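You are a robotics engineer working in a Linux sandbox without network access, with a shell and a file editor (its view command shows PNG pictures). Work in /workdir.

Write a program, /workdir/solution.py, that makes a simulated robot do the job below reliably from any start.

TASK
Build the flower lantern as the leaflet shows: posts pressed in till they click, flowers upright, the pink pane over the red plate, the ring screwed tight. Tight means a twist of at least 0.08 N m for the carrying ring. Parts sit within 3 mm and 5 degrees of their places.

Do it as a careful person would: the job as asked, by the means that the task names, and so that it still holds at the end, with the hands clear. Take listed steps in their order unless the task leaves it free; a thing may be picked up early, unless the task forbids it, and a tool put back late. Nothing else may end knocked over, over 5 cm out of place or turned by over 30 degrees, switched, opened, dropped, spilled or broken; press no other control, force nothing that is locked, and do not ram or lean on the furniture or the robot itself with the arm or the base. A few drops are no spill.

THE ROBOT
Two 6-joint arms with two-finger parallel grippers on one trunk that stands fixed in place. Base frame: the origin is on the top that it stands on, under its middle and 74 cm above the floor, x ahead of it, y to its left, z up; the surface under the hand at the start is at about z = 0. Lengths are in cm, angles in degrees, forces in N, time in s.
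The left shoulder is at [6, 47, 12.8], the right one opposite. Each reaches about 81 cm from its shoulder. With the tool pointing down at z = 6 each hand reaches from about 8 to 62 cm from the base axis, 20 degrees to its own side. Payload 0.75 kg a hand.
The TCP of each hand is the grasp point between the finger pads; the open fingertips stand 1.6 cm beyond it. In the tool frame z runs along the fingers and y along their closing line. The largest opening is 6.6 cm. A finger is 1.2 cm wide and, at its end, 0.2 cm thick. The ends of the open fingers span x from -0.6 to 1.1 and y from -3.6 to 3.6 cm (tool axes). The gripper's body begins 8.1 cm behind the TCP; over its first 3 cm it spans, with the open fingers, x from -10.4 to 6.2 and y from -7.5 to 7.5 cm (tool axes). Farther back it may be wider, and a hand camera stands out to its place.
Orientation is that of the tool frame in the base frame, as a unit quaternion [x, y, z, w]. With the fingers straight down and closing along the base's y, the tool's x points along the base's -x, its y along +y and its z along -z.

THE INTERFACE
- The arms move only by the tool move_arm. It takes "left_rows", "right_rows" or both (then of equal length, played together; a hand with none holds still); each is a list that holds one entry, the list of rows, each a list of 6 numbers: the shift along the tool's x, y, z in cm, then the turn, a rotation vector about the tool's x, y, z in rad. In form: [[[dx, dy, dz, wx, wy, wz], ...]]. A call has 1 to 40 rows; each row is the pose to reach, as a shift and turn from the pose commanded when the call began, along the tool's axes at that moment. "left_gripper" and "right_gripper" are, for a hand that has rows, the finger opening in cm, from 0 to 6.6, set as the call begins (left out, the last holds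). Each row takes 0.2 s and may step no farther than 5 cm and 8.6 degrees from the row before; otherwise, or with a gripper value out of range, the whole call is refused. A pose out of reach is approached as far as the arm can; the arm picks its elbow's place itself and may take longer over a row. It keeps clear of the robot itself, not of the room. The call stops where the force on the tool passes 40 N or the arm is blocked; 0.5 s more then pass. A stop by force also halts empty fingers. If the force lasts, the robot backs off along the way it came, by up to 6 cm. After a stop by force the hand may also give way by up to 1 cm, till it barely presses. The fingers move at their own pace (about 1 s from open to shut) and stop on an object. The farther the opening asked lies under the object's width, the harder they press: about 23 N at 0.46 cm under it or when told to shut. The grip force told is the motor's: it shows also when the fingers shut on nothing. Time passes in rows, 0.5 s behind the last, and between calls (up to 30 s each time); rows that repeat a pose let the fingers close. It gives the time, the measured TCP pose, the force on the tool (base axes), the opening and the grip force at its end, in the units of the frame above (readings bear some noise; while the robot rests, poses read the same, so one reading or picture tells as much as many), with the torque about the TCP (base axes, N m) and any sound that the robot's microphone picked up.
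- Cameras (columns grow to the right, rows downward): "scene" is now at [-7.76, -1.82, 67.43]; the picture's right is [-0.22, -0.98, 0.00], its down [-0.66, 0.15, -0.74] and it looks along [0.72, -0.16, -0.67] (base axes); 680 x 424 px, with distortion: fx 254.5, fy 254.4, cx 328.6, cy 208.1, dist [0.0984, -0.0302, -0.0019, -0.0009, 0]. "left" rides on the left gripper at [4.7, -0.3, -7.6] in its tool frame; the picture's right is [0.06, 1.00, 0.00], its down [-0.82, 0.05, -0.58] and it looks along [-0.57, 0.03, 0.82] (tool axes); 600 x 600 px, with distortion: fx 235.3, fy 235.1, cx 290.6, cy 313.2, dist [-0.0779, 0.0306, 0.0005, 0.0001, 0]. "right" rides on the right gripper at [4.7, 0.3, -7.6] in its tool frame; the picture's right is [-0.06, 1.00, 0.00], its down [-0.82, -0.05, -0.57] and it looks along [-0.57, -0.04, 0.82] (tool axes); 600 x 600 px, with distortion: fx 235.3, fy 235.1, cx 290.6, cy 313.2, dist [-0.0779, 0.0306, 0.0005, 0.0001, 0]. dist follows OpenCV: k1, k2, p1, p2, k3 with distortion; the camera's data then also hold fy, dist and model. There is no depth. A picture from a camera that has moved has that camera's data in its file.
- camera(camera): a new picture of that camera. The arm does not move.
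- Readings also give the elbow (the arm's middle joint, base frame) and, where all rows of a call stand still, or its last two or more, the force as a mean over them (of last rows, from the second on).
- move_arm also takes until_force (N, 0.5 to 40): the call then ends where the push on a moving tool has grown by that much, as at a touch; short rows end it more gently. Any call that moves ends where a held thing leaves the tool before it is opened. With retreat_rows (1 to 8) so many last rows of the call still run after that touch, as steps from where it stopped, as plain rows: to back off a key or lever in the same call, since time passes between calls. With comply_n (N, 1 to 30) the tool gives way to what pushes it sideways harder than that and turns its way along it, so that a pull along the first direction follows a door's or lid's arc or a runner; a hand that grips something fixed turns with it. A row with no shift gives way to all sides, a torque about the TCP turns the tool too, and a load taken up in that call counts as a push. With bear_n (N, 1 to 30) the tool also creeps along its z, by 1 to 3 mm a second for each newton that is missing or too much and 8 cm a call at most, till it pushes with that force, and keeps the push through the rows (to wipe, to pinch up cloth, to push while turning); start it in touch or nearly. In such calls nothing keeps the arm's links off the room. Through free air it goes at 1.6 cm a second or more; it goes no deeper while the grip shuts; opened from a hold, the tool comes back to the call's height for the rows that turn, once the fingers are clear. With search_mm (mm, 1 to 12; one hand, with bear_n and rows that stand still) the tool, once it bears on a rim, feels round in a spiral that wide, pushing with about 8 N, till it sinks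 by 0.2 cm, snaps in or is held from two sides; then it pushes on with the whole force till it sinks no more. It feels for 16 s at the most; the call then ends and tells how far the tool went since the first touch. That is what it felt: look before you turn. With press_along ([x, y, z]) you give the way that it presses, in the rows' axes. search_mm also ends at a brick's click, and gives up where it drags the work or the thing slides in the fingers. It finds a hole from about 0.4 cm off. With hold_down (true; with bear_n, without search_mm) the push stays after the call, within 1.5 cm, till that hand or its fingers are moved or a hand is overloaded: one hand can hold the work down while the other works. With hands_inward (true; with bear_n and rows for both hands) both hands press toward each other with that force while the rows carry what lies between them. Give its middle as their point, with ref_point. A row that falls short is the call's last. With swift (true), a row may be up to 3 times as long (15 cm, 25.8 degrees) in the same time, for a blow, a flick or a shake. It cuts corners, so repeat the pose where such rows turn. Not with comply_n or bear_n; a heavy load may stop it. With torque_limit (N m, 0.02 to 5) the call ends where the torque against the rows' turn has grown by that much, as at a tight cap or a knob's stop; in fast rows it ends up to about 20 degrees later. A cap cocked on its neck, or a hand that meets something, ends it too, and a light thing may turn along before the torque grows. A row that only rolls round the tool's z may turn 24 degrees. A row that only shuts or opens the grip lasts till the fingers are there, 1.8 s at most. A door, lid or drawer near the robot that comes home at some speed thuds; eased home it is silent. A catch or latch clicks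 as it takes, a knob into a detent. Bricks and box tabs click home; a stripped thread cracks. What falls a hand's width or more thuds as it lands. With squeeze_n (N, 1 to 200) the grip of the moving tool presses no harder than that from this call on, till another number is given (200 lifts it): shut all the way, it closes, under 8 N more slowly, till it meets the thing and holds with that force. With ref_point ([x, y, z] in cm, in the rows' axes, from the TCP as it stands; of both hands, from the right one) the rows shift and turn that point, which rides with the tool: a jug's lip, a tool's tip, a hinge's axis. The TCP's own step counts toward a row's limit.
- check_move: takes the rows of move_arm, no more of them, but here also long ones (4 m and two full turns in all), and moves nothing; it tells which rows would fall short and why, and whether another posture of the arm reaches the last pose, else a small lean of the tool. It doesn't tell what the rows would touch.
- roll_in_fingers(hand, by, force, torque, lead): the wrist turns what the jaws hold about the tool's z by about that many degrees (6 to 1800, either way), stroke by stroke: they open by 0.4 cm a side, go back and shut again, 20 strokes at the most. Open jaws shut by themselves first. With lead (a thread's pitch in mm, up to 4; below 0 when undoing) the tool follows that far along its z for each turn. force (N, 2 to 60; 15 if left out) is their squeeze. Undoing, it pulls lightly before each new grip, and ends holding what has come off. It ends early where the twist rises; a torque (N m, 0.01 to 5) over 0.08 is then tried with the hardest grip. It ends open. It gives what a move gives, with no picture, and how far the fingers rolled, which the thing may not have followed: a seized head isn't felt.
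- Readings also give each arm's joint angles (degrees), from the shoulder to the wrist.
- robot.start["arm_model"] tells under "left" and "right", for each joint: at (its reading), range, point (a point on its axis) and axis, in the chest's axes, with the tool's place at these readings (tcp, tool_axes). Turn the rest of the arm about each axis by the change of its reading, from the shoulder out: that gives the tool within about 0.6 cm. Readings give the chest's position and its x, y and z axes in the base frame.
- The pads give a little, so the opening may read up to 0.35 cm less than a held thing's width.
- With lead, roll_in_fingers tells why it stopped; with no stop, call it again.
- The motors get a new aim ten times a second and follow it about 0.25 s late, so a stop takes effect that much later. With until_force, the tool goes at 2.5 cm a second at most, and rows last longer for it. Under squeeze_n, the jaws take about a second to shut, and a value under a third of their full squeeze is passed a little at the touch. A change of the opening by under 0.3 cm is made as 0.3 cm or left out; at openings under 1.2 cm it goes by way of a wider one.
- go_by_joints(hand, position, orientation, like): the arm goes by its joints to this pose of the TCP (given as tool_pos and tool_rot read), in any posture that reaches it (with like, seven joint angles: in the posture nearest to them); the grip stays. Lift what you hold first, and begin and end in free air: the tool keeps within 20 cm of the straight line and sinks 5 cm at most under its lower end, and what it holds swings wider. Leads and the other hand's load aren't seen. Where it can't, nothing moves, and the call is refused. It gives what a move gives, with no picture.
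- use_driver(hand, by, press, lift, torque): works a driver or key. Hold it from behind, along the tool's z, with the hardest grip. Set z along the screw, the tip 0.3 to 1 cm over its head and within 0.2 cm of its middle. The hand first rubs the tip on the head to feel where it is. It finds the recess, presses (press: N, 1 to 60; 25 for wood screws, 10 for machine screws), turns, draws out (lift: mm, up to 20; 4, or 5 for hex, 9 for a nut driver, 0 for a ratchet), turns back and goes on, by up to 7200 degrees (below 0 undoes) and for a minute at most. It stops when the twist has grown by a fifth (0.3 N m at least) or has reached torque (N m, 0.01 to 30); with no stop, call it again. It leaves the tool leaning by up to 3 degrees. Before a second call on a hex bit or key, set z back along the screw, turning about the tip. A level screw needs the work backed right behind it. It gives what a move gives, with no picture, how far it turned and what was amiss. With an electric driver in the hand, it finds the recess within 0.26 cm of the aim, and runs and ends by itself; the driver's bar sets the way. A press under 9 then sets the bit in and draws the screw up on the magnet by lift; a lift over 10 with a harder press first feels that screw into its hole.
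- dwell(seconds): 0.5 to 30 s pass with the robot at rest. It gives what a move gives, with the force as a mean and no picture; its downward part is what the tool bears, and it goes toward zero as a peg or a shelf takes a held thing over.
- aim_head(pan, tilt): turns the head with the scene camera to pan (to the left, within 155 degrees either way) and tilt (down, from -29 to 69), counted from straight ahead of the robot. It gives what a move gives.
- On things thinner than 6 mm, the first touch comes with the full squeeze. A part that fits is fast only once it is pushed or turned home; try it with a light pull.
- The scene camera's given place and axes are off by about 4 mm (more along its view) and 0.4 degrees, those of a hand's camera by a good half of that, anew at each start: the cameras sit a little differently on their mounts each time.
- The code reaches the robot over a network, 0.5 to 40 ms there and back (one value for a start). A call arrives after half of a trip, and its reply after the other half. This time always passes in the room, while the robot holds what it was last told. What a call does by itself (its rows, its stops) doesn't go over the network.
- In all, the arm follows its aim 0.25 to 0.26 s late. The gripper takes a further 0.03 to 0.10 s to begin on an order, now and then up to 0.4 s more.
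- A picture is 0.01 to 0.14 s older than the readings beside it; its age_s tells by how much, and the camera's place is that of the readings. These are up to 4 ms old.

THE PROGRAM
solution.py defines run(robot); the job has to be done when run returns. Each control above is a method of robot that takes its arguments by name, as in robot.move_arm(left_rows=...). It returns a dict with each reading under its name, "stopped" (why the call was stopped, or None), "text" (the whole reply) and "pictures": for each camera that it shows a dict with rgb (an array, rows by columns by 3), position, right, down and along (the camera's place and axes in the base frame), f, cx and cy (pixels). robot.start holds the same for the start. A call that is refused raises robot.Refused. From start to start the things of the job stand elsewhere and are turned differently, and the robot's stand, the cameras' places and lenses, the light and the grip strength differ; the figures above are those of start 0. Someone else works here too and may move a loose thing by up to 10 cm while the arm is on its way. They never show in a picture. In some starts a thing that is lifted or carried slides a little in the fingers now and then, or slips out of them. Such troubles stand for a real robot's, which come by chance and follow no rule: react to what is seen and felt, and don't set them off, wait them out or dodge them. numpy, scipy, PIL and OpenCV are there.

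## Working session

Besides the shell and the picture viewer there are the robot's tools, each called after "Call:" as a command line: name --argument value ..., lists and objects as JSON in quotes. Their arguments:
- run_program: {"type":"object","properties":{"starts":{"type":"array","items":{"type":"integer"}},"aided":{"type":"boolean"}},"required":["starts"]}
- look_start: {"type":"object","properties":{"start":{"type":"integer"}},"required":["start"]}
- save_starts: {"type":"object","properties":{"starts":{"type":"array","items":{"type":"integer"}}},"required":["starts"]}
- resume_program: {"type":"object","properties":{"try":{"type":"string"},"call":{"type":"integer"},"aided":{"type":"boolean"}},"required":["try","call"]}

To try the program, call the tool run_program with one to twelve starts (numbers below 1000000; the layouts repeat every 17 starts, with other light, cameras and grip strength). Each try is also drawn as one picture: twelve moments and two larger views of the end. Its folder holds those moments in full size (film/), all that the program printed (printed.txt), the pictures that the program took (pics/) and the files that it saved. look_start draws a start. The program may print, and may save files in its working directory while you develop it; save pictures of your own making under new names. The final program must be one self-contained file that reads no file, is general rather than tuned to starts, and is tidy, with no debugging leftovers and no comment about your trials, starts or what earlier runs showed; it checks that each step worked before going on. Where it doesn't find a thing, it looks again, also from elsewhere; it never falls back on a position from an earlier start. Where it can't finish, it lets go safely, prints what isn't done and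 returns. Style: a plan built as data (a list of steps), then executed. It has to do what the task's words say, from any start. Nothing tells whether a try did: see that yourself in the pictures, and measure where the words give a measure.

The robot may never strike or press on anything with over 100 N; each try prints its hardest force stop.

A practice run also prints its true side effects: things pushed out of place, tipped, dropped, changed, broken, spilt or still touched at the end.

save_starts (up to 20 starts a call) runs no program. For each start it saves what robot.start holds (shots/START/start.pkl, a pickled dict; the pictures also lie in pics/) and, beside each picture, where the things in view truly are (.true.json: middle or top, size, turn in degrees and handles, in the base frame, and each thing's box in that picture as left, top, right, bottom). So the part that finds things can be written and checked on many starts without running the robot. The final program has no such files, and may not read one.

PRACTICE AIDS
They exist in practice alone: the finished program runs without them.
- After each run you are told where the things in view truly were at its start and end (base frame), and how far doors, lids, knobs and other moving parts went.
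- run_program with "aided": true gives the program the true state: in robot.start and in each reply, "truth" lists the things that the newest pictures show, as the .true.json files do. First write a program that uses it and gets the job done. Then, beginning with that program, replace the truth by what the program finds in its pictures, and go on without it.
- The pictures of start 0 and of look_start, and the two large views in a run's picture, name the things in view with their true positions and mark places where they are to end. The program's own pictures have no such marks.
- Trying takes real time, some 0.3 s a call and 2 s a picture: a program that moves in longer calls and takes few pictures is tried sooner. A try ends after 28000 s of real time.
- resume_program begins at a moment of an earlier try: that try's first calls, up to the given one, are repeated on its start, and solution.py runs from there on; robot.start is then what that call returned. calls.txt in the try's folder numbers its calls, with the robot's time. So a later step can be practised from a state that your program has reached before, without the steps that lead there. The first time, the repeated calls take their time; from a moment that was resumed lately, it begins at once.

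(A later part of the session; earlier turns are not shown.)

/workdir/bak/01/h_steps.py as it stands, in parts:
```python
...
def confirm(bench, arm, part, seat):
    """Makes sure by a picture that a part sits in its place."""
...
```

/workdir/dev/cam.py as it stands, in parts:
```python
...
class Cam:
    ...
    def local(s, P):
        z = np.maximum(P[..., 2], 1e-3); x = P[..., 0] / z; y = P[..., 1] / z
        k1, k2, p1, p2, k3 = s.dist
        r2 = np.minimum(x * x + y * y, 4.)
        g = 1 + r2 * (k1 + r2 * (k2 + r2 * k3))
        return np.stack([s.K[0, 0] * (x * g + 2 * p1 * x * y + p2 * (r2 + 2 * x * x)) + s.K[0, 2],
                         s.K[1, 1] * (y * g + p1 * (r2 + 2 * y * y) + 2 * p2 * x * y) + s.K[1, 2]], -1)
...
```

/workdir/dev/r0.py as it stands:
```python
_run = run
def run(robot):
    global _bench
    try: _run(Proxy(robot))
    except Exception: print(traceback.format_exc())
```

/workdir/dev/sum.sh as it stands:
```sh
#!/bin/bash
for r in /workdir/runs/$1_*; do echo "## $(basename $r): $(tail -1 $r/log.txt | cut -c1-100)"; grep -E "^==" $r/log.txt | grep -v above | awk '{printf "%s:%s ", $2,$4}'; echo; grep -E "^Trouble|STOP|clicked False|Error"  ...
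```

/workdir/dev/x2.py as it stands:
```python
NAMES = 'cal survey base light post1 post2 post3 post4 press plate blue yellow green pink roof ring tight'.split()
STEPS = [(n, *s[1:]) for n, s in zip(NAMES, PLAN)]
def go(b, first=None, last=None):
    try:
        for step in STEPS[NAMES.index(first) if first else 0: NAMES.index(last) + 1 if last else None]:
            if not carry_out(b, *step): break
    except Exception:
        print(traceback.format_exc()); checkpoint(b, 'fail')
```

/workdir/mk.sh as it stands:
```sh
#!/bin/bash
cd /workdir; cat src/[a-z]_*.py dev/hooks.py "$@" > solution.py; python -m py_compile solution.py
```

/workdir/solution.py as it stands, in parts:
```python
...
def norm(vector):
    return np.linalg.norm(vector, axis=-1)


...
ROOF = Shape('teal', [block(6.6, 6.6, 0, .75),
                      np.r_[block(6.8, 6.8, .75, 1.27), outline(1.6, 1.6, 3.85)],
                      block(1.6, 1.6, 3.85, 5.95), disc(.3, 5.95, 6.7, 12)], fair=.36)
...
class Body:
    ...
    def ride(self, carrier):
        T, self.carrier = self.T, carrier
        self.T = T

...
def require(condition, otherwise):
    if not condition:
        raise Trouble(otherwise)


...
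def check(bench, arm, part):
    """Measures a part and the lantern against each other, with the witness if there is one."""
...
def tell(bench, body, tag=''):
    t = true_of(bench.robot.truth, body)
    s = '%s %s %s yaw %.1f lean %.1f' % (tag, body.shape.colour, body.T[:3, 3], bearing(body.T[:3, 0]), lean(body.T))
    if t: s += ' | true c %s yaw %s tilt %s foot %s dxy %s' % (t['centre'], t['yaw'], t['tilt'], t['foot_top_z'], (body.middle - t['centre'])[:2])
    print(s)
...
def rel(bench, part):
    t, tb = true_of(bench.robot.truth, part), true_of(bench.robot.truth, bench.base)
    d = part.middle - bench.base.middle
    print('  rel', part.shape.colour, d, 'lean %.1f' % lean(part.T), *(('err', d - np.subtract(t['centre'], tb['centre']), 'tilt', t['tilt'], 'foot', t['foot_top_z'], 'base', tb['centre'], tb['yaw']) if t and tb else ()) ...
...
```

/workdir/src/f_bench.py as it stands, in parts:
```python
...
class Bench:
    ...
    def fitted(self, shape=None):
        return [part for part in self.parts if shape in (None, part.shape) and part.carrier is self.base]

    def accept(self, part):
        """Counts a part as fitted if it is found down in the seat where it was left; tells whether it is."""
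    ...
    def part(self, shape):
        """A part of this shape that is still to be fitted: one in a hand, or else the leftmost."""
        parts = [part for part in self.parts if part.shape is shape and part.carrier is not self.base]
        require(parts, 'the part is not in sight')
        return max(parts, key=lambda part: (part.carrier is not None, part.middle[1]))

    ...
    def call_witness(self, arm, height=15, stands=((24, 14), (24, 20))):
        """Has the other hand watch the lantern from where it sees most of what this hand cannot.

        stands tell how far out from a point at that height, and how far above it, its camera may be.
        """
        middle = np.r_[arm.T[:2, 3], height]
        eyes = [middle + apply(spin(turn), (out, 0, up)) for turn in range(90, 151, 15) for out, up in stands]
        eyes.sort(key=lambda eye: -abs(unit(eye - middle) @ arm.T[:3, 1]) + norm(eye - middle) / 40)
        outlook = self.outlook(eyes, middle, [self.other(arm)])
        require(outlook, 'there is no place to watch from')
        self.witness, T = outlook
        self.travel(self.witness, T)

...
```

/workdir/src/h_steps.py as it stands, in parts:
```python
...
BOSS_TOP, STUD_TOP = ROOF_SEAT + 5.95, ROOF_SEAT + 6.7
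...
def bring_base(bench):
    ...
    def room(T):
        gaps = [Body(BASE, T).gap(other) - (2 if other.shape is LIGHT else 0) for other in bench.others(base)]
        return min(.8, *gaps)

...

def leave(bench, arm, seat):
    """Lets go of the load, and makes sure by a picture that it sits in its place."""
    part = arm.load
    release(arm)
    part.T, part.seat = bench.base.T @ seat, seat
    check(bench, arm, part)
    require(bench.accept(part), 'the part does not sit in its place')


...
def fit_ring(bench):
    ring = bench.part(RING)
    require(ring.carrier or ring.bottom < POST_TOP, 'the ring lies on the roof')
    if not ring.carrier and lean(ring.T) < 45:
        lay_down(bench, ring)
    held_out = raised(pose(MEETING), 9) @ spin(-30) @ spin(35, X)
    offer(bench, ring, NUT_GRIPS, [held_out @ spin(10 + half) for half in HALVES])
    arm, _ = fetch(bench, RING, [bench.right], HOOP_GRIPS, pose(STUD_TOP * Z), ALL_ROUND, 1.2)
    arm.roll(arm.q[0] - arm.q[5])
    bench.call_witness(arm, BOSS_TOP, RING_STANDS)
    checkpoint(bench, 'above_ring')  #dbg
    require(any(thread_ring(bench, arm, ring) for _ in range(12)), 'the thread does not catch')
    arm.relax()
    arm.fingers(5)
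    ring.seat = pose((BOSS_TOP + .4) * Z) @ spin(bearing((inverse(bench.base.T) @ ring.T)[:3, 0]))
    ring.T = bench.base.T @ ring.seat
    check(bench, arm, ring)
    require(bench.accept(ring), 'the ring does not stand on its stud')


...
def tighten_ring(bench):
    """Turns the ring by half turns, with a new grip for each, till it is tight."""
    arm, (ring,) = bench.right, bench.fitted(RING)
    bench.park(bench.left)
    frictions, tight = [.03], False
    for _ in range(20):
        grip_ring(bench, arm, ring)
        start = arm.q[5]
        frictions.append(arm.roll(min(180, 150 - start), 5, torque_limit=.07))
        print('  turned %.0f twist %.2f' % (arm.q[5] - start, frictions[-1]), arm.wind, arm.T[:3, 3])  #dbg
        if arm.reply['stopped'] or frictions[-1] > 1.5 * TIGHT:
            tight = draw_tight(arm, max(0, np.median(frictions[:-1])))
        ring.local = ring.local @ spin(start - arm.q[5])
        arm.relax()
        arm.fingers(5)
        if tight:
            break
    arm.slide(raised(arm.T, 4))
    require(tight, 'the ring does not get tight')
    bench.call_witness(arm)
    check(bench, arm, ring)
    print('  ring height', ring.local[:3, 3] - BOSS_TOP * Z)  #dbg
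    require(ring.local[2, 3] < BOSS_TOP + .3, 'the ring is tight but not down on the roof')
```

```bash
cd /workdir; cat dev/ed.py; python - <<'E'
import sys; sys.path.insert(0,'dev')
def sub(f,a,b):
    s=open('src/'+f).read(); assert s.count(a)==1,(f,a,s.count(a)); open('src/'+f,'w').write(s.replace(a,b))
sub('f_bench.py',"norm(eye - middle) / 40)","norm((eye - middle)[:2]) / 40)")
sub('h_steps.py',"return min(.8, *gaps)","return min([.8] + gaps)")
sub('h_steps.py',"""    require(ring.local[2, 3] < BOSS_TOP + .3, 'the ring is tight but not down on the roof')
""","""    require(ring.local[2, 3] < BOSS_TOP + .3, 'the ring is tight but not down on the roof')
    confirm(bench, arm, ROOF)
""")
sub('h_steps.py',"""    part.T, part.seat = bench.base.T @ seat, seat
    check(bench, arm, part)
    require(bench.accept(part), 'the part does not sit in its place')
""","""    part.T, part.seat = bench.base.T @ seat, seat
    confirm(bench, arm, part)
""")
sub('h_steps.py',"""def leave(bench, arm, seat):
    \"\"\"Lets go of the load, and makes sure by a picture that it sits in its place.\"\"\"
""","""def confirm(bench, arm, part):
    \"\"\"Makes sure by a picture that a part sits in its place.\"\"\"
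    part.ride(None)
    check(bench, arm, part)
    require(bench.accept(part), 'the part does not sit in its place')


def leave(bench, arm, seat):
    \"\"\"Lets go of the load, which should then sit at a pose on the base.\"\"\"
""")
sub('h_steps.py',"""    confirm(bench, arm, ROOF)
""","""    confirm(bench, arm, (bench.fitted(ROOF) or [bench.part(ROOF)])[0])
""")
sub('h_steps.py',"""    ring.T = bench.base.T @ ring.seat
    check(bench, arm, ring)
    require(bench.accept(ring), 'the ring does not stand on its stud')
""","""    ring.T = bench.base.T @ ring.seat
    confirm(bench, arm, ring)
""")
E
cat > final.sh <<'E'
#!/bin/bash
# clean build
cd /workdir; python - <<'P'
import glob,re
parts=[''.join(l for l in open(f) if not l.rstrip().endswith('#dbg')).strip('\n') for f in sorted(glob.glob('src/[a-z]_*.py'))]
open('solution.py','w').write('\n\n\n'.join(parts)+'\n')
P
python -m py_compile solution.py; grep -n "dbg\|checkpoint\|tell(\|rel(\|\.number\|traceback" solution.py; awk 'length>120{print FILENAME": "FNR": "length}' solution.py; python -m pyflakes solution.py 2>/dev/null
E
chmod +x final.sh; ./final.sh; grep -n "print(" solution.py; ./mk.sh dev/x2.py dev/r0.py
```

```text
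def sub(f, a, b):
    f = '/workdir/src/' + f; s = open(f).read(); assert s.count(a) == 1, (f, a, s.count(a)); open(f, 'w').write(s.replace(a, b))
def span(f, a, b, new):
    "replace from a up to (not including) b"
    f = '/workdir/src/' + f; s = open(f).read(); assert s.count(a) == 1, (f, a, s.count(a)); i = s.index(a); j = s.index(b, i + 1) if b else len(s); open(f, 'w').write(s[:i] + new + s[j:])
solution.py: 1589: 122
1526:        print('A post stands in its socket and is pressed hard, but no click was heard.')
1748:            print(f'Trouble in trying to {title}: {trouble}')
1762:            print(f'Trouble in withdrawing the {arm.side} hand: {trouble}')
1769:    print('Not done: ' + '; '.join(step[0] for step in undone) if undone else 'The lantern is built.')
```

Call:
run_program --starts '[68,69,70,78,71,72,73,74,75,76,77,79]' --aided true

```text
start 68: the program ran to its end; ended at 1446 s after 860 calls; force stops 0; side effects: none; picture: runs/039_start68/film.png
truly, at the start (base frame, cm): lantern base middle [42.7, -1.8, 1.2], turned 169.0 degrees; flameless votive light middle [63.4, 25.9, 2.5], turned 104.0 degrees; blue flower pane middle [41.5, 21.2, 6.5], turned 86.0 degrees; yellow flower pane middle [54.3, 20.4, 6.5], turned 86.0 degrees; green flower pane middle [35.1, 21.6, 6.5], turned 86.0 degrees; pink flower pane middle [47.9, 20.8, 6.5], turned 86.0 degrees; lantern roof middle [49.1, -38.2, 4.3], turned 85.0 degrees; grooved corner post middle [37.5, -43.0, 7.5], turned 86.0 degrees; grooved corner post middle [37.9, -37.4, 7.5], turned 86.0 degrees; grooved corner post middle [38.4, -31.9, 7.5], turned 86.0 degrees; grooved corner post middle [38.8, -26.3, 7.5], turned 86.0 degrees; carrying ring middle [39.6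, 33.3, 3.1], turned 86.0 degrees; flower lantern leaflet middle [17.5, -8.7, 13.3], turned 90.0 degrees; post rack board middle [47.1, -35.3, 1.2], turned 86.0 degrees; pane rack board middle [45.2, 26.0, 1.4], turned 86.0 degrees
truly, at the end (base frame, cm): lantern base middle [38.0, -7.8, 1.2], turned 157.0 degrees; blue flower pane middle [36.1, -12.2, 8.0], turned -23.0 degrees; green flower pane middle [33.6, -6.0, 8.0], turned 67.0 degrees; pink flower pane middle [39.8, -3.6, 8.0], turned -23.0 degrees; lantern roof middle [38.0, -7.9, 16.6], turned 66.0 degrees; grooved corner post middle [31.8, -10.4, 7.6], turned 68.0 degrees; grooved corner post middle [35.5, -1.7, 7.6], turned 67.0 degrees; grooved corner post middle [44.1, -5.4, 7.6], turned 68.0 degrees; carrying ring middle [38.0, -7.9, 21.4], turned 160.0 degrees; post rack board middle [47.1, -35.3, 1.2], turned 86.0 degrees; pane rack board middle [45.2, 26.0, 1.4], turned 86.0 degrees; flower lantern leaflet middle [17.5, -8.7, 13.3], turned 90.0 degrees

start 69: the program ran to its end; ended at 1332 s after 818 calls; force stops 0; side effects: none; picture: runs/039_start69/film.png
truly, at the start (base frame, cm): lantern base middle [43.1, -5.1, 1.2], turned -74.0 degrees; flameless votive light middle [34.9, 32.1, 3.4], turned 145.0 degrees; blue flower pane middle [44.8, 18.8, 6.5], turned 95.0 degrees; yellow flower pane middle [57.6, 20.1, 6.5], turned 95.0 degrees; green flower pane middle [38.5, 18.2, 6.5], turned 95.0 degrees; pink flower pane middle [51.2, 19.5, 6.5], turned 95.0 degrees; lantern roof middle [50.7, -38.2, 4.3], turned 64.0 degrees; grooved corner post middle [37.2, -41.4, 7.5], turned 90.0 degrees; grooved corner post middle [37.2, -35.8, 7.5], turned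 90.0 degrees; grooved corner post middle [37.2, -30.2, 7.5], turned 90.0 degrees; grooved corner post middle [37.2, -24.6, 7.5], turned 90.0 degrees; carrying ring middle [41.1, 30.5, 3.1], turned 95.0 degrees; flower lantern leaflet middle [19.0, -5.2, 13.3], turned 89.0 degrees; pane rack board middle [47.7, 24.1, 1.4], turned 95.0 degrees; post rack board middle [46.2, -33.0, 1.2], turned 90.0 degrees
truly, at the end (base frame, cm): lantern base middle [38.5, -11.2, 1.2], turned -92.0 degrees; yellow flower pane middle [38.7, -6.5, 8.0], turned -2.0 degrees; green flower pane middle [38.4, -16.0, 8.0], turned -2.0 degrees; pink flower pane middle [33.8, -11.0, 8.0], turned 88.0 degrees; lantern roof middle [38.6, -11.2, 16.6], turned 87.0 degrees; grooved corner post middle [33.7, -15.7, 7.6], turned 89.0 degrees; grooved corner post middle [34.1, -6.3, 7.6], turned 89.0 degrees; grooved corner post middle [43.4, -6.7, 7.6], turned 88.0 degrees; carrying ring middle [38.7, -11.2, 21.4], turned -179.0 degrees; post rack board middle [46.2, -33.0, 1.2], turned 90.0 degrees; pane rack board middle [47.7, 24.2, 1.4], turned 95.0 degrees; flower lantern leaflet middle [19.0, -5.2, 13.3], turned 89.0 degrees

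start 70: the program ran to its end; ended at 1417 s after 877 calls; force stops 0; side effects: none; picture: runs/039_start70/film.png
truly, at the start (base frame, cm): lantern base middle [40.7, -3.2, 1.2], turned -141.0 degrees; flameless votive light middle [50.6, 36.3, 3.4], turned 19.0 degrees; blue flower pane middle [43.1, 19.8, 6.5], turned 88.0 degrees; yellow flower pane middle [55.9, 19.4, 6.5], turned 88.0 degrees; green flower pane middle [36.7, 20.0, 6.5], turned 88.0 degrees; pink flower pane middle [49.5, 19.6, 6.5], turned 88.0 degrees; lantern roof middle [48.1, -30.9, 4.3], turned -22.0 degrees; grooved corner post middle [36.9, -41.0, 7.5], turned 89.0 degrees; grooved corner post middle [37.0, -35.4, 7.5], turned 89.0 degrees; grooved corner post middle [37.1, -29.8, 7.5], turned 89.0 degrees; grooved corner post middle [37.2, -24.2, 7.5], turned 89.0 degrees; carrying ring middle [40.8, 31.9, 3.1], turned 88.0 degrees; flower lantern leaflet middle [18.3, -8.8, 13.3], turned 92.0 degrees; pane rack board middle [46.6, 24.7, 1.4], turned 88.0 degrees; post rack board middle [46.0, -32.7, 1.2], turned 89.0 degrees
truly, at the end (base frame, cm): lantern base middle [38.3, -10.2, 1.2], turned -90.0 degrees; yellow flower pane middle [38.3, -5.6, 8.0], turned 0.0 degrees; green flower pane middle [38.4, -14.9, 8.0], turned 0.0 degrees; pink flower pane middle [33.6, -10.2, 8.0], turned 90.0 degrees; lantern roof middle [38.4, -10.2, 16.6], turned -1.0 degrees; grooved corner post middle [33.7, -14.9, 7.6], turned 91.0 degrees; grooved corner post middle [33.6, -5.5, 7.6], turned 91.0 degrees; grooved corner post middle [43.0, -5.5, 7.6], turned 91.0 degrees; carrying ring middle [38.4, -10.2, 21.4], turned 179.0 degrees; post rack board middle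 [46.0, -32.7, 1.2], turned 89.0 degrees; pane rack board middle [46.6, 24.8, 1.4], turned 88.0 degrees; flower lantern leaflet middle [18.3, -8.8, 13.3], turned 92.0 degrees

start 78: the program ran to its end; ended at 1332 s after 816 calls; force stops 0; side effects: none; picture: runs/039_start78/film.png
truly, at the start (base frame, cm): lantern base middle [49.6, -2.1, 1.2], turned -115.0 degrees; flameless votive light middle [31.8, 25.0, 3.0], turned 71.0 degrees; blue flower pane middle [44.5, 19.9, 6.5], turned 97.0 degrees; yellow flower pane middle [57.2, 21.4, 6.5], turned 97.0 degrees; green flower pane middle [38.1, 19.1, 6.5], turned 97.0 degrees; pink flower pane middle [50.8, 20.7, 6.5], turned 97.0 degrees; lantern roof middle [52.1, -29.3, 4.3], turned 66.0 degrees; grooved corner post middle [36.8, -42.7, 7.5], turned 88.0 degrees; grooved corner post middle [37.1, -37.2, 7.5], turned 88.0 degrees; grooved corner post middle [37.3, -31.6, 7.5], turned 88.0 degrees; grooved corner post middle [37.5, -26.0, 7.5], turned 88.0 degrees; carrying ring middle [40.4, 31.4, 3.1], turned 97.0 degrees; flower lantern leaflet middle [18.3, -5.2, 13.3], turned 86.0 degrees; pane rack board middle [47.2, 25.3, 1.4], turned 97.0 degrees; post rack board middle [46.2, -34.7, 1.2], turned 88.0 degrees
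truly, at the end (base frame, cm): lantern base middle [40.0, -11.6, 1.2], turned -85.0 degrees; yellow flower pane middle [39.7, -6.9, 8.0], turned 5.0 degrees; green flower pane middle [40.4, -16.3, 8.0], turned 5.0 degrees; pink flower pane middle [35.3, -12.0, 8.0], turned 95.0 degrees; lantern roof middle [40.0, -11.6, 16.6], turned 94.0 degrees; grooved corner post middle [35.7, -16.7, 7.6], turned 96.0 degrees; grooved corner post middle [35.0, -7.3, 7.6], turned 95.0 degrees; grooved corner post middle [44.3, -6.5, 7.6], turned 95.0 degrees; carrying ring middle [40.0, -11.6, 21.4], turned -174.0 degrees; post rack board middle [46.2, -34.7, 1.2], turned 88.0 degrees; pane rack board middle [47.2, 25.3, 1.4], turned 97.0 degrees; flower lantern leaflet middle [18.3, -5.2, 13.3], turned 86.0 degrees

start 71: the program ran to its end; ended at 1308 s after 813 calls; force stops 0; side effects: none; picture: runs/039_start71/film.png
truly, at the start (base frame, cm): lantern base middle [46.5, -8.8, 1.2], turned -46.0 degrees; flameless votive light middle [51.0, 6.3, 2.5], turned 46.0 degrees; blue flower pane middle [44.8, 20.3, 6.5], turned 94.0 degrees; yellow flower pane middle [57.5, 21.1, 6.5], turned 94.0 degrees; green flower pane middle [38.4, 19.8, 6.5], turned 94.0 degrees; pink flower pane middle [51.1, 20.7, 6.5], turned 94.0 degrees; lantern roof middle [50.8, -36.6, 4.3], turned -173.0 degrees; grooved corner post middle [40.0, -42.7, 7.5], turned 92.0 degrees; grooved corner post middle [39.8, -37.1, 7.5], turned 92.0 degrees; grooved corner post middle [39.6, -31.5, 7.5], turned 92.0 degrees; grooved corner post middle [39.5, -26.0, 7.5], turned 92.0 degrees; carrying ring middle [41.0, 33.3, 1.6], turned 106.0 degrees; flower lantern leaflet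 middle [19.4, -7.8, 13.3], turned 96.0 degrees; post rack board middle [48.7, -34.0, 1.2], turned 92.0 degrees; pane rack board middle [47.8, 25.5, 1.4], turned 94.0 degrees
truly, at the end (base frame, cm): lantern base middle [39.6, -11.8, 1.2], turned -4.0 degrees; blue flower pane middle [39.9, -7.0, 8.0], turned -4.0 degrees; yellow flower pane middle [34.9, -11.5, 8.0], turned 86.0 degrees; pink flower pane middle [39.3, -16.5, 8.0], turned -4.0 degrees; lantern roof middle [39.6, -11.7, 16.6], turned 175.0 degrees; grooved corner post middle [34.6, -16.1, 7.6], turned 87.0 degrees; grooved corner post middle [35.2, -6.8, 7.6], turned 87.0 degrees; grooved corner post middle [44.5, -7.4, 7.6], turned 87.0 degrees; carrying ring middle [39.5, -11.7, 21.4], turned -1.0 degrees; post rack board middle [48.7, -34.0, 1.2], turned 92.0 degrees; pane rack board middle [47.8, 25.5, 1.4], turned 94.0 degrees; flower lantern leaflet middle [19.4, -7.8, 13.3], turned 96.0 degrees

start 72: the program ran to its end; ended at 1483 s after 929 calls; force stops 0; side effects: none; picture: runs/039_start72/film.png
truly, at the start (base frame, cm): lantern base middle [40.5, -6.8, 1.2], turned -151.0 degrees; flameless votive light middle [57.9, 17.6, 3.4], turned -86.0 degrees; blue flower pane middle [41.0, 21.3, 6.5], turned 91.0 degrees; yellow flower pane middle [53.8, 21.6, 6.5], turned 91.0 degrees; green flower pane middle [34.6, 21.2, 6.5], turned 91.0 degrees; pink flower pane middle [47.4, 21.5, 6.5], turned 91.0 degrees; lantern roof middle [49.5, -35.1, 4.3], turned -126.0 degrees; grooved corner post middle [36.8, -41.9, 7.5], turned 79.0 degrees; grooved corner post middle [37.9, -36.4, 7.5], turned 79.0 degrees; grooved corner post middle [39.0, -30.9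, 7.5], turned 79.0 degrees; grooved corner post middle [40.0, -25.4, 7.5], turned 79.0 degrees; carrying ring middle [44.1, 33.5, 1.5], turned -60.0 degrees; flower lantern leaflet middle [15.9, 0.2, 13.3], turned 90.0 degrees; pane rack board middle [44.3, 26.4, 1.4], turned 91.0 degrees; post rack board middle [47.2, -35.4, 1.2], turned 79.0 degrees
truly, at the end (base frame, cm): lantern base middle [38.8, -11.0, 1.2], turned -179.0 degrees; blue flower pane middle [38.9, -15.7, 8.0], turned 0.0 degrees; green flower pane middle [34.1, -11.1, 8.0], turned 91.0 degrees; pink flower pane middle [38.8, -6.4, 8.0], turned 0.0 degrees; lantern roof middle [38.8, -11.0, 16.6], turned -91.0 degrees; grooved corner post middle [34.2, -15.8, 7.6], turned 91.0 degrees; grooved corner post middle [34.1, -6.4, 7.6], turned 91.0 degrees; grooved corner post middle [43.5, -6.3, 7.6], turned 91.0 degrees; carrying ring middle [38.8, -11.0, 21.4], turned -177.0 degrees; post rack board middle [47.2, -35.4, 1.2], turned 79.0 degrees; pane rack board middle [44.3, 26.4, 1.4], turned 91.0 degrees

start 73: the program ran to its end; ended at 1237 s after 749 calls; force stops 0; side effects: none; picture: runs/039_start73/film.png
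truly, at the start (base frame, cm): lantern base middle [40.3, -5.8, 1.2], turned 127.0 degrees; flameless votive light middle [31.4, 35.4, 3.0], turned 44.0 degrees; blue flower pane middle [44.3, 20.0, 6.5], turned 92.0 degrees; yellow flower pane middle [57.1, 20.4, 6.5], turned 92.0 degrees; green flower pane middle [37.9, 19.8, 6.5], turned 92.0 degrees; pink flower pane middle [50.7, 20.2, 6.5], turned 92.0 degrees; lantern roof middle [51.5, -35.9, 4.3], turned -46.0 degrees; grooved corner post middle [37.5, -42.4, 7.5], turned 90.0 degrees; grooved corner post middle [37.5, -36.8, 7.5], turned 90.0 degrees; grooved corner post middle [37.5, -31.2, 7.5], turned 90.0 degrees; grooved corner post middle [37.5, -25.6, 7.5], turned 90.0 degrees; carrying ring middle [43.9, 34.3, 1.5], turned -151.0 degrees; flower lantern leaflet middle [17.8, -2.9, 13.3], turned 90.0 degrees; pane rack board middle [47.5, 25.1, 1.4], turned 92.0 degrees; post rack board middle [46.5, -34.0, 1.2], turned 90.0 degrees
truly, at the end (base frame, cm): lantern base middle [40.4, -11.2, 1.2], turned 93.0 degrees; blue flower pane middle [35.7, -11.5, 8.0], turned 93.0 degrees; yellow flower pane middle [40.7, -15.9, 8.0], turned 3.0 degrees; green flower pane middle [40.2, -6.5, 8.0], turned 3.0 degrees; lantern roof middle [40.4, -11.2, 16.6], turned 2.0 degrees; grooved corner post middle [35.9, -16.2, 7.6], turned 94.0 degrees; grooved corner post middle [35.4, -6.8, 7.6], turned 93.0 degrees; grooved corner post middle [44.8, -6.3, 7.6], turned 93.0 degrees; carrying ring middle [40.4, -11.2, 21.4], turned 4.0 degrees; post rack board middle [46.5, -34.0, 1.2], turned 90.0 degrees; pane rack board middle [47.5, 25.1, 1.4], turned 92.0 degrees

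start 74: the program ran to its end; ended at 1325 s after 858 calls; force stops 0; side effects: none; picture: runs/039_start74/film.png
truly, at the start (base frame, cm): lantern base middle [46.5, -7.1, 1.2], turned 165.0 degrees; flameless votive light middle [60.8, -1.7, 2.5], turned 91.0 degrees; blue flower pane middle [42.1, 18.2, 6.5], turned 102.0 degrees; yellow flower pane middle [54.6, 20.8, 6.5], turned 102.0 degrees; green flower pane middle [35.8, 16.8, 6.5], turned 102.0 degrees; pink flower pane middle [48.3, 19.5, 6.5], turned 102.0 degrees; lantern roof middle [49.4, -36.7, 4.3], turned 61.0 degrees; grooved corner post middle [37.2, -41.5, 7.5], turned 82.0 degrees; grooved corner post middle [38.1, -36.0, 7.5], turned 82.0 degrees; grooved corner post middle [38.9, -30.4, 7.5], turned 82.0 degrees; grooved corner post middle [39.7, -24.9, 7.5], turned 82.0 degrees; carrying ring middle [41.4, 32.0, 1.5], turned 14.0 degrees; flower lantern leaflet middle [16.2, -8.0, 13.3], turned 90.0 degrees; pane rack board middle [44.3, 23.8, 1.4], turned 102.0 degrees; post rack board middle [47.4, -34.5, 1.2], turned 82.0 degrees
truly, at the end (base frame, cm): lantern base middle [39.0, -10.8, 1.2], turned -180.0 degrees; blue flower pane middle [39.0, -15.5, 8.0], turned 0.0 degrees; green flower pane middle [34.3, -10.9, 8.0], turned 90.0 degrees; pink flower pane middle [39.0, -6.1, 8.0], turned 0.0 degrees; lantern roof middle [39.0, -10.8, 16.6], turned 89.0 degrees; grooved corner post middle [34.3, -15.6, 7.6], turned 91.0 degrees; grooved corner post middle [34.3, -6.2, 7.6], turned 91.0 degrees; grooved corner post middle [43.7, -6.1, 7.6], turned 91.0 degrees; carrying ring middle [39.0, -10.8, 21.4], turned -2.0 degrees; post rack board middle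 [47.4, -34.5, 1.2], turned 82.0 degrees; pane rack board middle [44.3, 23.8, 1.4], turned 102.0 degrees; flower lantern leaflet middle [16.2, -8.0, 13.3], turned 90.0 degrees

start 75: the program ran to its end; ended at 1348 s after 823 calls; force stops 0; side effects: none; picture: runs/039_start75/film.png
truly, at the start (base frame, cm): lantern base middle [49.9, -3.7, 1.2], turned -155.0 degrees; flameless votive light middle [46.8, 45.3, 2.5], turned 129.0 degrees; blue flower pane middle [43.1, 19.0, 6.5], turned 90.0 degrees; yellow flower pane middle [55.9, 19.0, 6.5], turned 90.0 degrees; green flower pane middle [36.7, 19.0, 6.5], turned 90.0 degrees; pink flower pane middle [49.5, 19.0, 6.5], turned 90.0 degrees; lantern roof middle [52.5, -29.8, 4.3], turned -180.0 degrees; grooved corner post middle [37.3, -40.9, 7.5], turned 87.0 degrees; grooved corner post middle [37.6, -35.3, 7.5], turned 87.0 degrees; grooved corner post middle [38.0, -29.7, 7.5], turned 87.0 degrees; grooved corner post middle [38.3, -24.1, 7.5], turned 87.0 degrees; carrying ring middle [51.0, 31.5, 1.5], turned -114.0 degrees; post rack board middle [46.8, -33.0, 1.2], turned 87.0 degrees; flower lantern leaflet middle [18.3, -2.3, 13.3], turned 85.0 degrees
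truly, at the end (base frame, cm): lantern base middle [39.2, -10.7, 1.2], turned -88.0 degrees; yellow flower pane middle [39.2, -6.0, 8.0], turned 2.0 degrees; green flower pane middle [39.5, -15.4, 8.0], turned 2.0 degrees; pink flower pane middle [34.6, -10.9, 8.0], turned 92.0 degrees; lantern roof middle [39.4, -10.5, 16.6], turned -178.0 degrees; grooved corner post middle [34.8, -15.6, 7.6], turned -178.0 degrees; grooved corner post middle [34.4, -6.2, 7.6], turned 92.0 degrees; grooved corner post middle [43.8, -5.8, 7.6], turned 92.0 degrees; carrying ring middle [39.5, -10.5, 21.4], turned -175.0 degrees; post rack board middle [46.8, -33.0, 1.2], turned 87.0 degrees; pane rack board middle [46.5, 24.0, 1.4], turned 90.0 degrees

start 76: the program ran to its end; ended at 1303 s after 834 calls; force stops 0; side effects: none; picture: runs/039_start76/film.png
truly, at the start (base frame, cm): lantern base middle [42.8, -7.3, 1.2], turned -11.0 degrees; flameless votive light middle [44.4, 6.1, 2.5], turned 8.0 degrees; blue flower pane middle [44.0, 21.1, 6.5], turned 97.0 degrees; yellow flower pane middle [56.7, 22.7, 6.5], turned 97.0 degrees; green flower pane middle [37.6, 20.3, 6.5], turned 97.0 degrees; pink flower pane middle [50.3, 21.9, 6.5], turned 97.0 degrees; lantern roof middle [51.2, -32.2, 4.3], turned -85.0 degrees; grooved corner post middle [38.5, -42.8, 7.5], turned 88.0 degrees; grooved corner post middle [38.6, -37.2, 7.5], turned 88.0 degrees; grooved corner post middle [38.8, -31.6, 7.5], turned 88.0 degrees; grooved corner post middle [39.0, -26.0, 7.5], turned 88.0 degrees; carrying ring middle [38.8, 35.4, 1.5], turned 93.0 degrees; flower lantern leaflet middle [16.4, -5.4, 13.3], turned 87.0 degrees; pane rack board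 middle [46.7, 26.5, 1.4], turned 97.0 degrees; post rack board middle [47.7, -34.6, 1.2], turned 88.0 degrees
truly, at the end (base frame, cm): lantern base middle [39.1, -11.4, 1.2], turned -5.0 degrees; blue flower pane middle [39.6, -6.7, 8.0], turned -5.0 degrees; yellow flower pane middle [34.4, -10.8, 8.0], turned 84.0 degrees; pink flower pane middle [38.7, -15.9, 8.0], turned -5.0 degrees; lantern roof middle [39.1, -11.3, 16.6], turned -97.0 degrees; grooved corner post middle [34.0, -15.5, 7.6], turned 85.0 degrees; grooved corner post middle [34.9, -6.2, 7.6], turned 84.0 degrees; grooved corner post middle [44.2, -7.1, 7.6], turned 85.0 degrees; carrying ring middle [39.1, -11.3, 21.4], turned -7.0 degrees; post rack board middle [47.7, -34.7, 1.2], turned 88.0 degrees; pane rack board middle [46.7, 26.5, 1.4], turned 97.0 degrees

start 77: the program ran to its end; ended at 1512 s after 953 calls; force stops 0; side effects: none; picture: runs/039_start77/film.png
truly, at the start (base frame, cm): lantern base middle [49.6, -4.9, 1.2], turned 61.0 degrees; flameless votive light middle [31.5, 1.4, 2.5], turned 178.0 degrees; blue flower pane middle [43.1, 19.0, 6.5], turned 90.0 degrees; yellow flower pane middle [55.9, 19.0, 6.5], turned 90.0 degrees; green flower pane middle [36.7, 19.0, 6.5], turned 90.0 degrees; pink flower pane middle [49.5, 19.0, 6.5], turned 90.0 degrees; lantern roof middle [49.9, -39.1, 4.3], turned 25.0 degrees; grooved corner post middle [37.3, -42.0, 7.5], turned 92.0 degrees; grooved corner post middle [37.2, -36.4, 7.5], turned 92.0 degrees; grooved corner post middle [37.0, -30.8, 7.5], turned 92.0 degrees; grooved corner post middle [36.8, -25.2, 7.5], turned 92.0 degrees; carrying ring middle [48.3, 33.2, 1.5], turned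 -23.0 degrees; flower lantern leaflet middle [16.8, -8.1, 13.3], turned 91.0 degrees; post rack board middle [46.1, -33.4, 1.2], turned 92.0 degrees; pane rack board middle [46.5, 24.0, 1.4], turned 90.0 degrees
truly, at the end (base frame, cm): lantern base middle [39.4, -11.5, 1.2], turned 91.0 degrees; blue flower pane middle [34.7, -11.6, 8.0], turned 91.0 degrees; yellow flower pane middle [39.5, -16.1, 8.0], turned 1.0 degrees; green flower pane middle [39.3, -6.8, 8.0], turned 1.0 degrees; lantern roof middle [39.3, -11.5, 16.6], turned 90.0 degrees; grooved corner post middle [34.7, -16.3, 7.6], turned 91.0 degrees; grooved corner post middle [34.6, -6.9, 7.6], turned 92.0 degrees; grooved corner post middle [44.0, -6.7, 7.6], turned 91.0 degrees; carrying ring middle [39.4, -11.5, 21.4], turned -161.0 degrees; post rack board middle [46.1, -33.4, 1.2], turned 92.0 degrees; pane rack board middle [46.5, 24.0, 1.4], turned 90.0 degrees; flower lantern leaflet middle [16.8, -8.1, 13.3], turned 91.0 degrees

start 79: the program ran to its end; ended at 1436 s after 951 calls; force stops 0; side effects: none; picture: runs/039_start79/film.png
truly, at the start (base frame, cm): lantern base middle [44.0, -6.7, 1.2], turned -171.0 degrees; flameless votive light middle [61.0, 16.3, 3.0], turned 16.0 degrees; blue flower pane middle [41.8, 19.8, 6.5], turned 94.0 degrees; yellow flower pane middle [54.6, 20.6, 6.5], turned 94.0 degrees; green flower pane middle [35.4, 19.3, 6.5], turned 94.0 degrees; pink flower pane middle [48.2, 20.2, 6.5], turned 94.0 degrees; lantern roof middle [51.8, -29.8, 4.3], turned 118.0 degrees; grooved corner post middle [38.4, -41.3, 7.5], turned 86.0 degrees; grooved corner post middle [38.8, -35.7, 7.5], turned 86.0 degrees; grooved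 corner post middle [39.2, -30.1, 7.5], turned 86.0 degrees; grooved corner post middle [39.6, -24.5, 7.5], turned 86.0 degrees; carrying ring middle [42.0, 33.4, 1.5], turned -33.0 degrees; flower lantern leaflet middle [17.0, -6.9, 13.3], turned 93.0 degrees; pane rack board middle [44.9, 25.0, 1.4], turned 94.0 degrees; post rack board middle [48.0, -33.6, 1.2], turned 86.0 degrees
truly, at the end (base frame, cm): lantern base middle [38.2, -11.1, 1.2], turned -175.0 degrees; blue flower pane middle [38.6, -15.9, 8.0], turned 5.0 degrees; green flower pane middle [33.5, -11.5, 8.0], turned 95.0 degrees; pink flower pane middle [37.9, -6.5, 8.0], turned 5.0 degrees; lantern roof middle [38.2, -11.2, 16.6], turned -176.0 degrees; grooved corner post middle [34.0, -16.2, 7.6], turned 96.0 degrees; grooved corner post middle [33.2, -6.9, 7.6], turned 96.0 degrees; grooved corner post middle [42.5, -6.1, 7.6], turned 95.0 degrees; carrying ring middle [38.2, -11.2, 21.4], turned -173.0 degrees; post rack board middle [48.0, -33.6, 1.2], turned 86.0 degrees; pane rack board middle [44.8, 25.0, 1.4], turned 94.0 degrees; flower lantern leaflet middle [17.0, -6.9, 13.3], turned 93.0 degrees
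```

```bash
cd /workdir; mkdir -p bak/31 && cp -r src bak/31/; dev/sum.sh 039; for r in runs/039_*; do echo $r; grep -E "ring height|  twist" $r/log.txt | tail -3; grep "  accept" $r/log.txt | tail -1; done
```

```text
## 039_start68: The lantern is built.
cal:44 survey:64 trouble68:68 base:107 light:167 post1:216 post2:276 post3:324 post4:364 press:364 plate:374 blue:432 yellow:492 green:558 pink:619 roof:661 ring:742 tight:858 
      1 Trouble in trying to bring the base to the workplace: the part is not where it was
## 039_start69: The lantern is built.
cal:44 survey:64 base:85 light:125 post1:168 post2:203 post3:253 post4:289 press:289 plate:295 blue:356 yellow:447 green:506 pink:570 roof:615 ring:701 tight:816 
## 039_start70: The lantern is built.
cal:44 survey:64 base:84 light:125 post1:213 post2:252 post3:290 post4:330 press:330 plate:336 blue:397 yellow:463 green:529 pink:591 roof:640 ring:767 tight:875 
## 039_start71: The lantern is built.
cal:44 survey:65 base:85 light:136 post1:174 post2:209 post3:254 post4:301 press:301 plate:304 blue:364 yellow:426 green:486 pink:586 roof:628 ring:699 tight:811 
## 039_start72: The lantern is built.
cal:44 survey:65 base:86 light:142 post1:185 post2:239 post3:289 post4:327 press:327 plate:337 blue:403 yellow:482 green:548 pink:610 roof:656 ring:798 tight:927 
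## 039_start73: The lantern is built.
cal:44 survey:64 base:82 light:120 post1:155 post2:191 post3:236 post4:273 press:273 plate:287 blue:346 yellow:406 green:466 pink:524 roof:565 ring:632 tight:747 
## 039_start74: The lantern is built.
cal:44 survey:65 base:84 light:116 post1:195 post2:235 post3:270 post4:306 press:306 plate:316 blue:378 yellow:438 green:500 pink:582 roof:633 ring:732 tight:856 
## 039_start75: The lantern is built.
cal:44 survey:64 base:83 light:152 post1:187 post2:223 post3:263 post4:302 press:302 plate:308 blue:373 yellow:436 green:500 pink:562 trouble577:577 roof:645 ring:711 tight:821 
      1    [577] STOP stopped in row 1 (right hand): the held thing left the tool; the commanded pose is now the measured one
      1 Trouble in trying to put on the roof: the part has slipped from the fingers
## 039_start76: The lantern is built.
cal:44 survey:64 base:83 light:128 post1:170 post2:204 post3:245 post4:307 press:307 plate:310 blue:372 yellow:434 green:494 pink:557 roof:606 ring:713 tight:832 
## 039_start77: The lantern is built.
cal:44 survey:64 base:85 trouble120:120 light:200 post1:269 post2:308 post3:344 trouble352:352 post4:422 press:422 plate:436 blue:498 yellow:563 green:627 pink:688 roof:730 ring:834 tight:951 
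      1 Trouble in trying to set the light into the well: the lantern is not where it was
      1 Trouble in trying to press in the near right post: the part is not where it was
## 039_start78: The lantern is built.
cal:44 survey:64 base:84 light:129 post1:173 post2:211 post3:250 post4:310 press:310 plate:316 blue:395 yellow:453 green:515 pink:580 roof:621 ring:707 tight:814 
## 039_start79: The lantern is built.
cal:44 survey:65 base:83 light:138 post1:242 post2:327 post3:363 post4:424 press:424 plate:434 blue:493 yellow:597 green:657 pink:719 roof:763 ring:826 tight:949 
runs/039_start68
    twist 0.26 wind 1.57 q 76.3 23.08222669669944
    twist 0.22 wind 1.73 q 77.7 23.081709933344868
  ring height [ 0.06 -0.09 -0.02]
  accept [ 0.02 -0.01  0.08 -0.08 -0.03 -1.1 ]
runs/039_start69
    twist 0.15 wind 1.16 q 49.3 22.358752593832484
    twist 0.13 wind 1.54 q 50.4 22.357686810688843
  ring height [ 0.06 -0.05  0.05]
  accept [ 0.03 -0.09 -0.01 -0.06 -0.09 -1.05]
runs/039_start70
    twist 0.20 wind 2.47 q 48.1 22.6087108033599
    twist 0.21 wind 2.18 q 49.9 22.599680097281585
  ring height [ 0.07 -0.01  0.02]
  accept [ 0.04 -0.01 -0.02 -0.05 -0.05 -1.01]
runs/039_start71
    twist 0.23 wind 2.26 q 46.2 22.74167487382153
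    twist 0.22 wind 2.54 q 47.4 22.743088933223873
  ring height [ 0.05 -0.03  0.04]
  accept [ 0.02 -0.04 -0.    0.08 -0.05 -1.16]
runs/039_start72
    twist 0.19 wind 1.61 q 43.1 22.922180516188217
    twist 0.22 wind 1.74 q 44.4 22.92220701045867
  ring height [0.06 0.   0.07]
  accept [-0.01 -0.13 -0.09  0.06 -0.04 -1.3 ]
runs/039_start73
    twist 0.15 wind 1.89 q 44.3 22.692098472179552
    twist 0.14 wind 2.01 q 45.7 22.703658770938965
  ring height [0.04 0.   0.11]
  accept [ 0.06  0.    0.03 -0.09 -0.01 -0.86]
runs/039_start74
    twist 0.19 wind 2.26 q 57.2 22.791954670668886
    twist 0.36 wind 3.06 q 57.9 22.78422687776474
  ring height [ 0.05 -0.02  0.04]
  accept [-0.01 -0.06  0.02  0.01 -0.09 -1.51]
runs/039_start75
    twist 0.16 wind 1.76 q 38.7 22.63738665527205
    twist 0.22 wind 1.86 q 40.1 22.649548922347567
  ring height [ 0.06 -0.01  0.07]
  accept [ 0.13  0.11 -0.04 -0.09  0.03 -0.05]
runs/039_start76
    twist 0.17 wind 2.34 q 56.1 23.025726126761914
    twist 0.21 wind 2.42 q 57.5 23.025269553705776
  ring height [ 0.07 -0.08  0.  ]
  accept [ 0.04 -0.07  0.05  0.08 -0.08 -0.9 ]
runs/039_start77
    twist 0.16 wind 1.33 q 27.9 22.641925202405922
    twist 0.20 wind 1.43 q 29.3 22.651961666859467
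  ring height [ 0.02 -0.01  0.1 ]
  accept [ 0.02 -0.14  0.09  0.06  0.12 -1.14]
runs/039_start78
    twist 0.13 wind 1.74 q 40.8 22.969363830548705
    twist 0.14 wind 1.88 q 42.2 22.96965976965057
  ring height [ 0.04 -0.01  0.13]
  accept [ 0.01 -0.14 -0.06  0.13  0.05 -0.48]
runs/039_start79
    twist 0.18 wind 2.25 q 35.4 22.882399957891494
    twist 0.17 wind 2.23 q 36.9 22.86632382978708
  ring height [0.01 0.   0.18]
  accept [-0.04 -0.18  0.06 -0.11  0.   -0.29]
```

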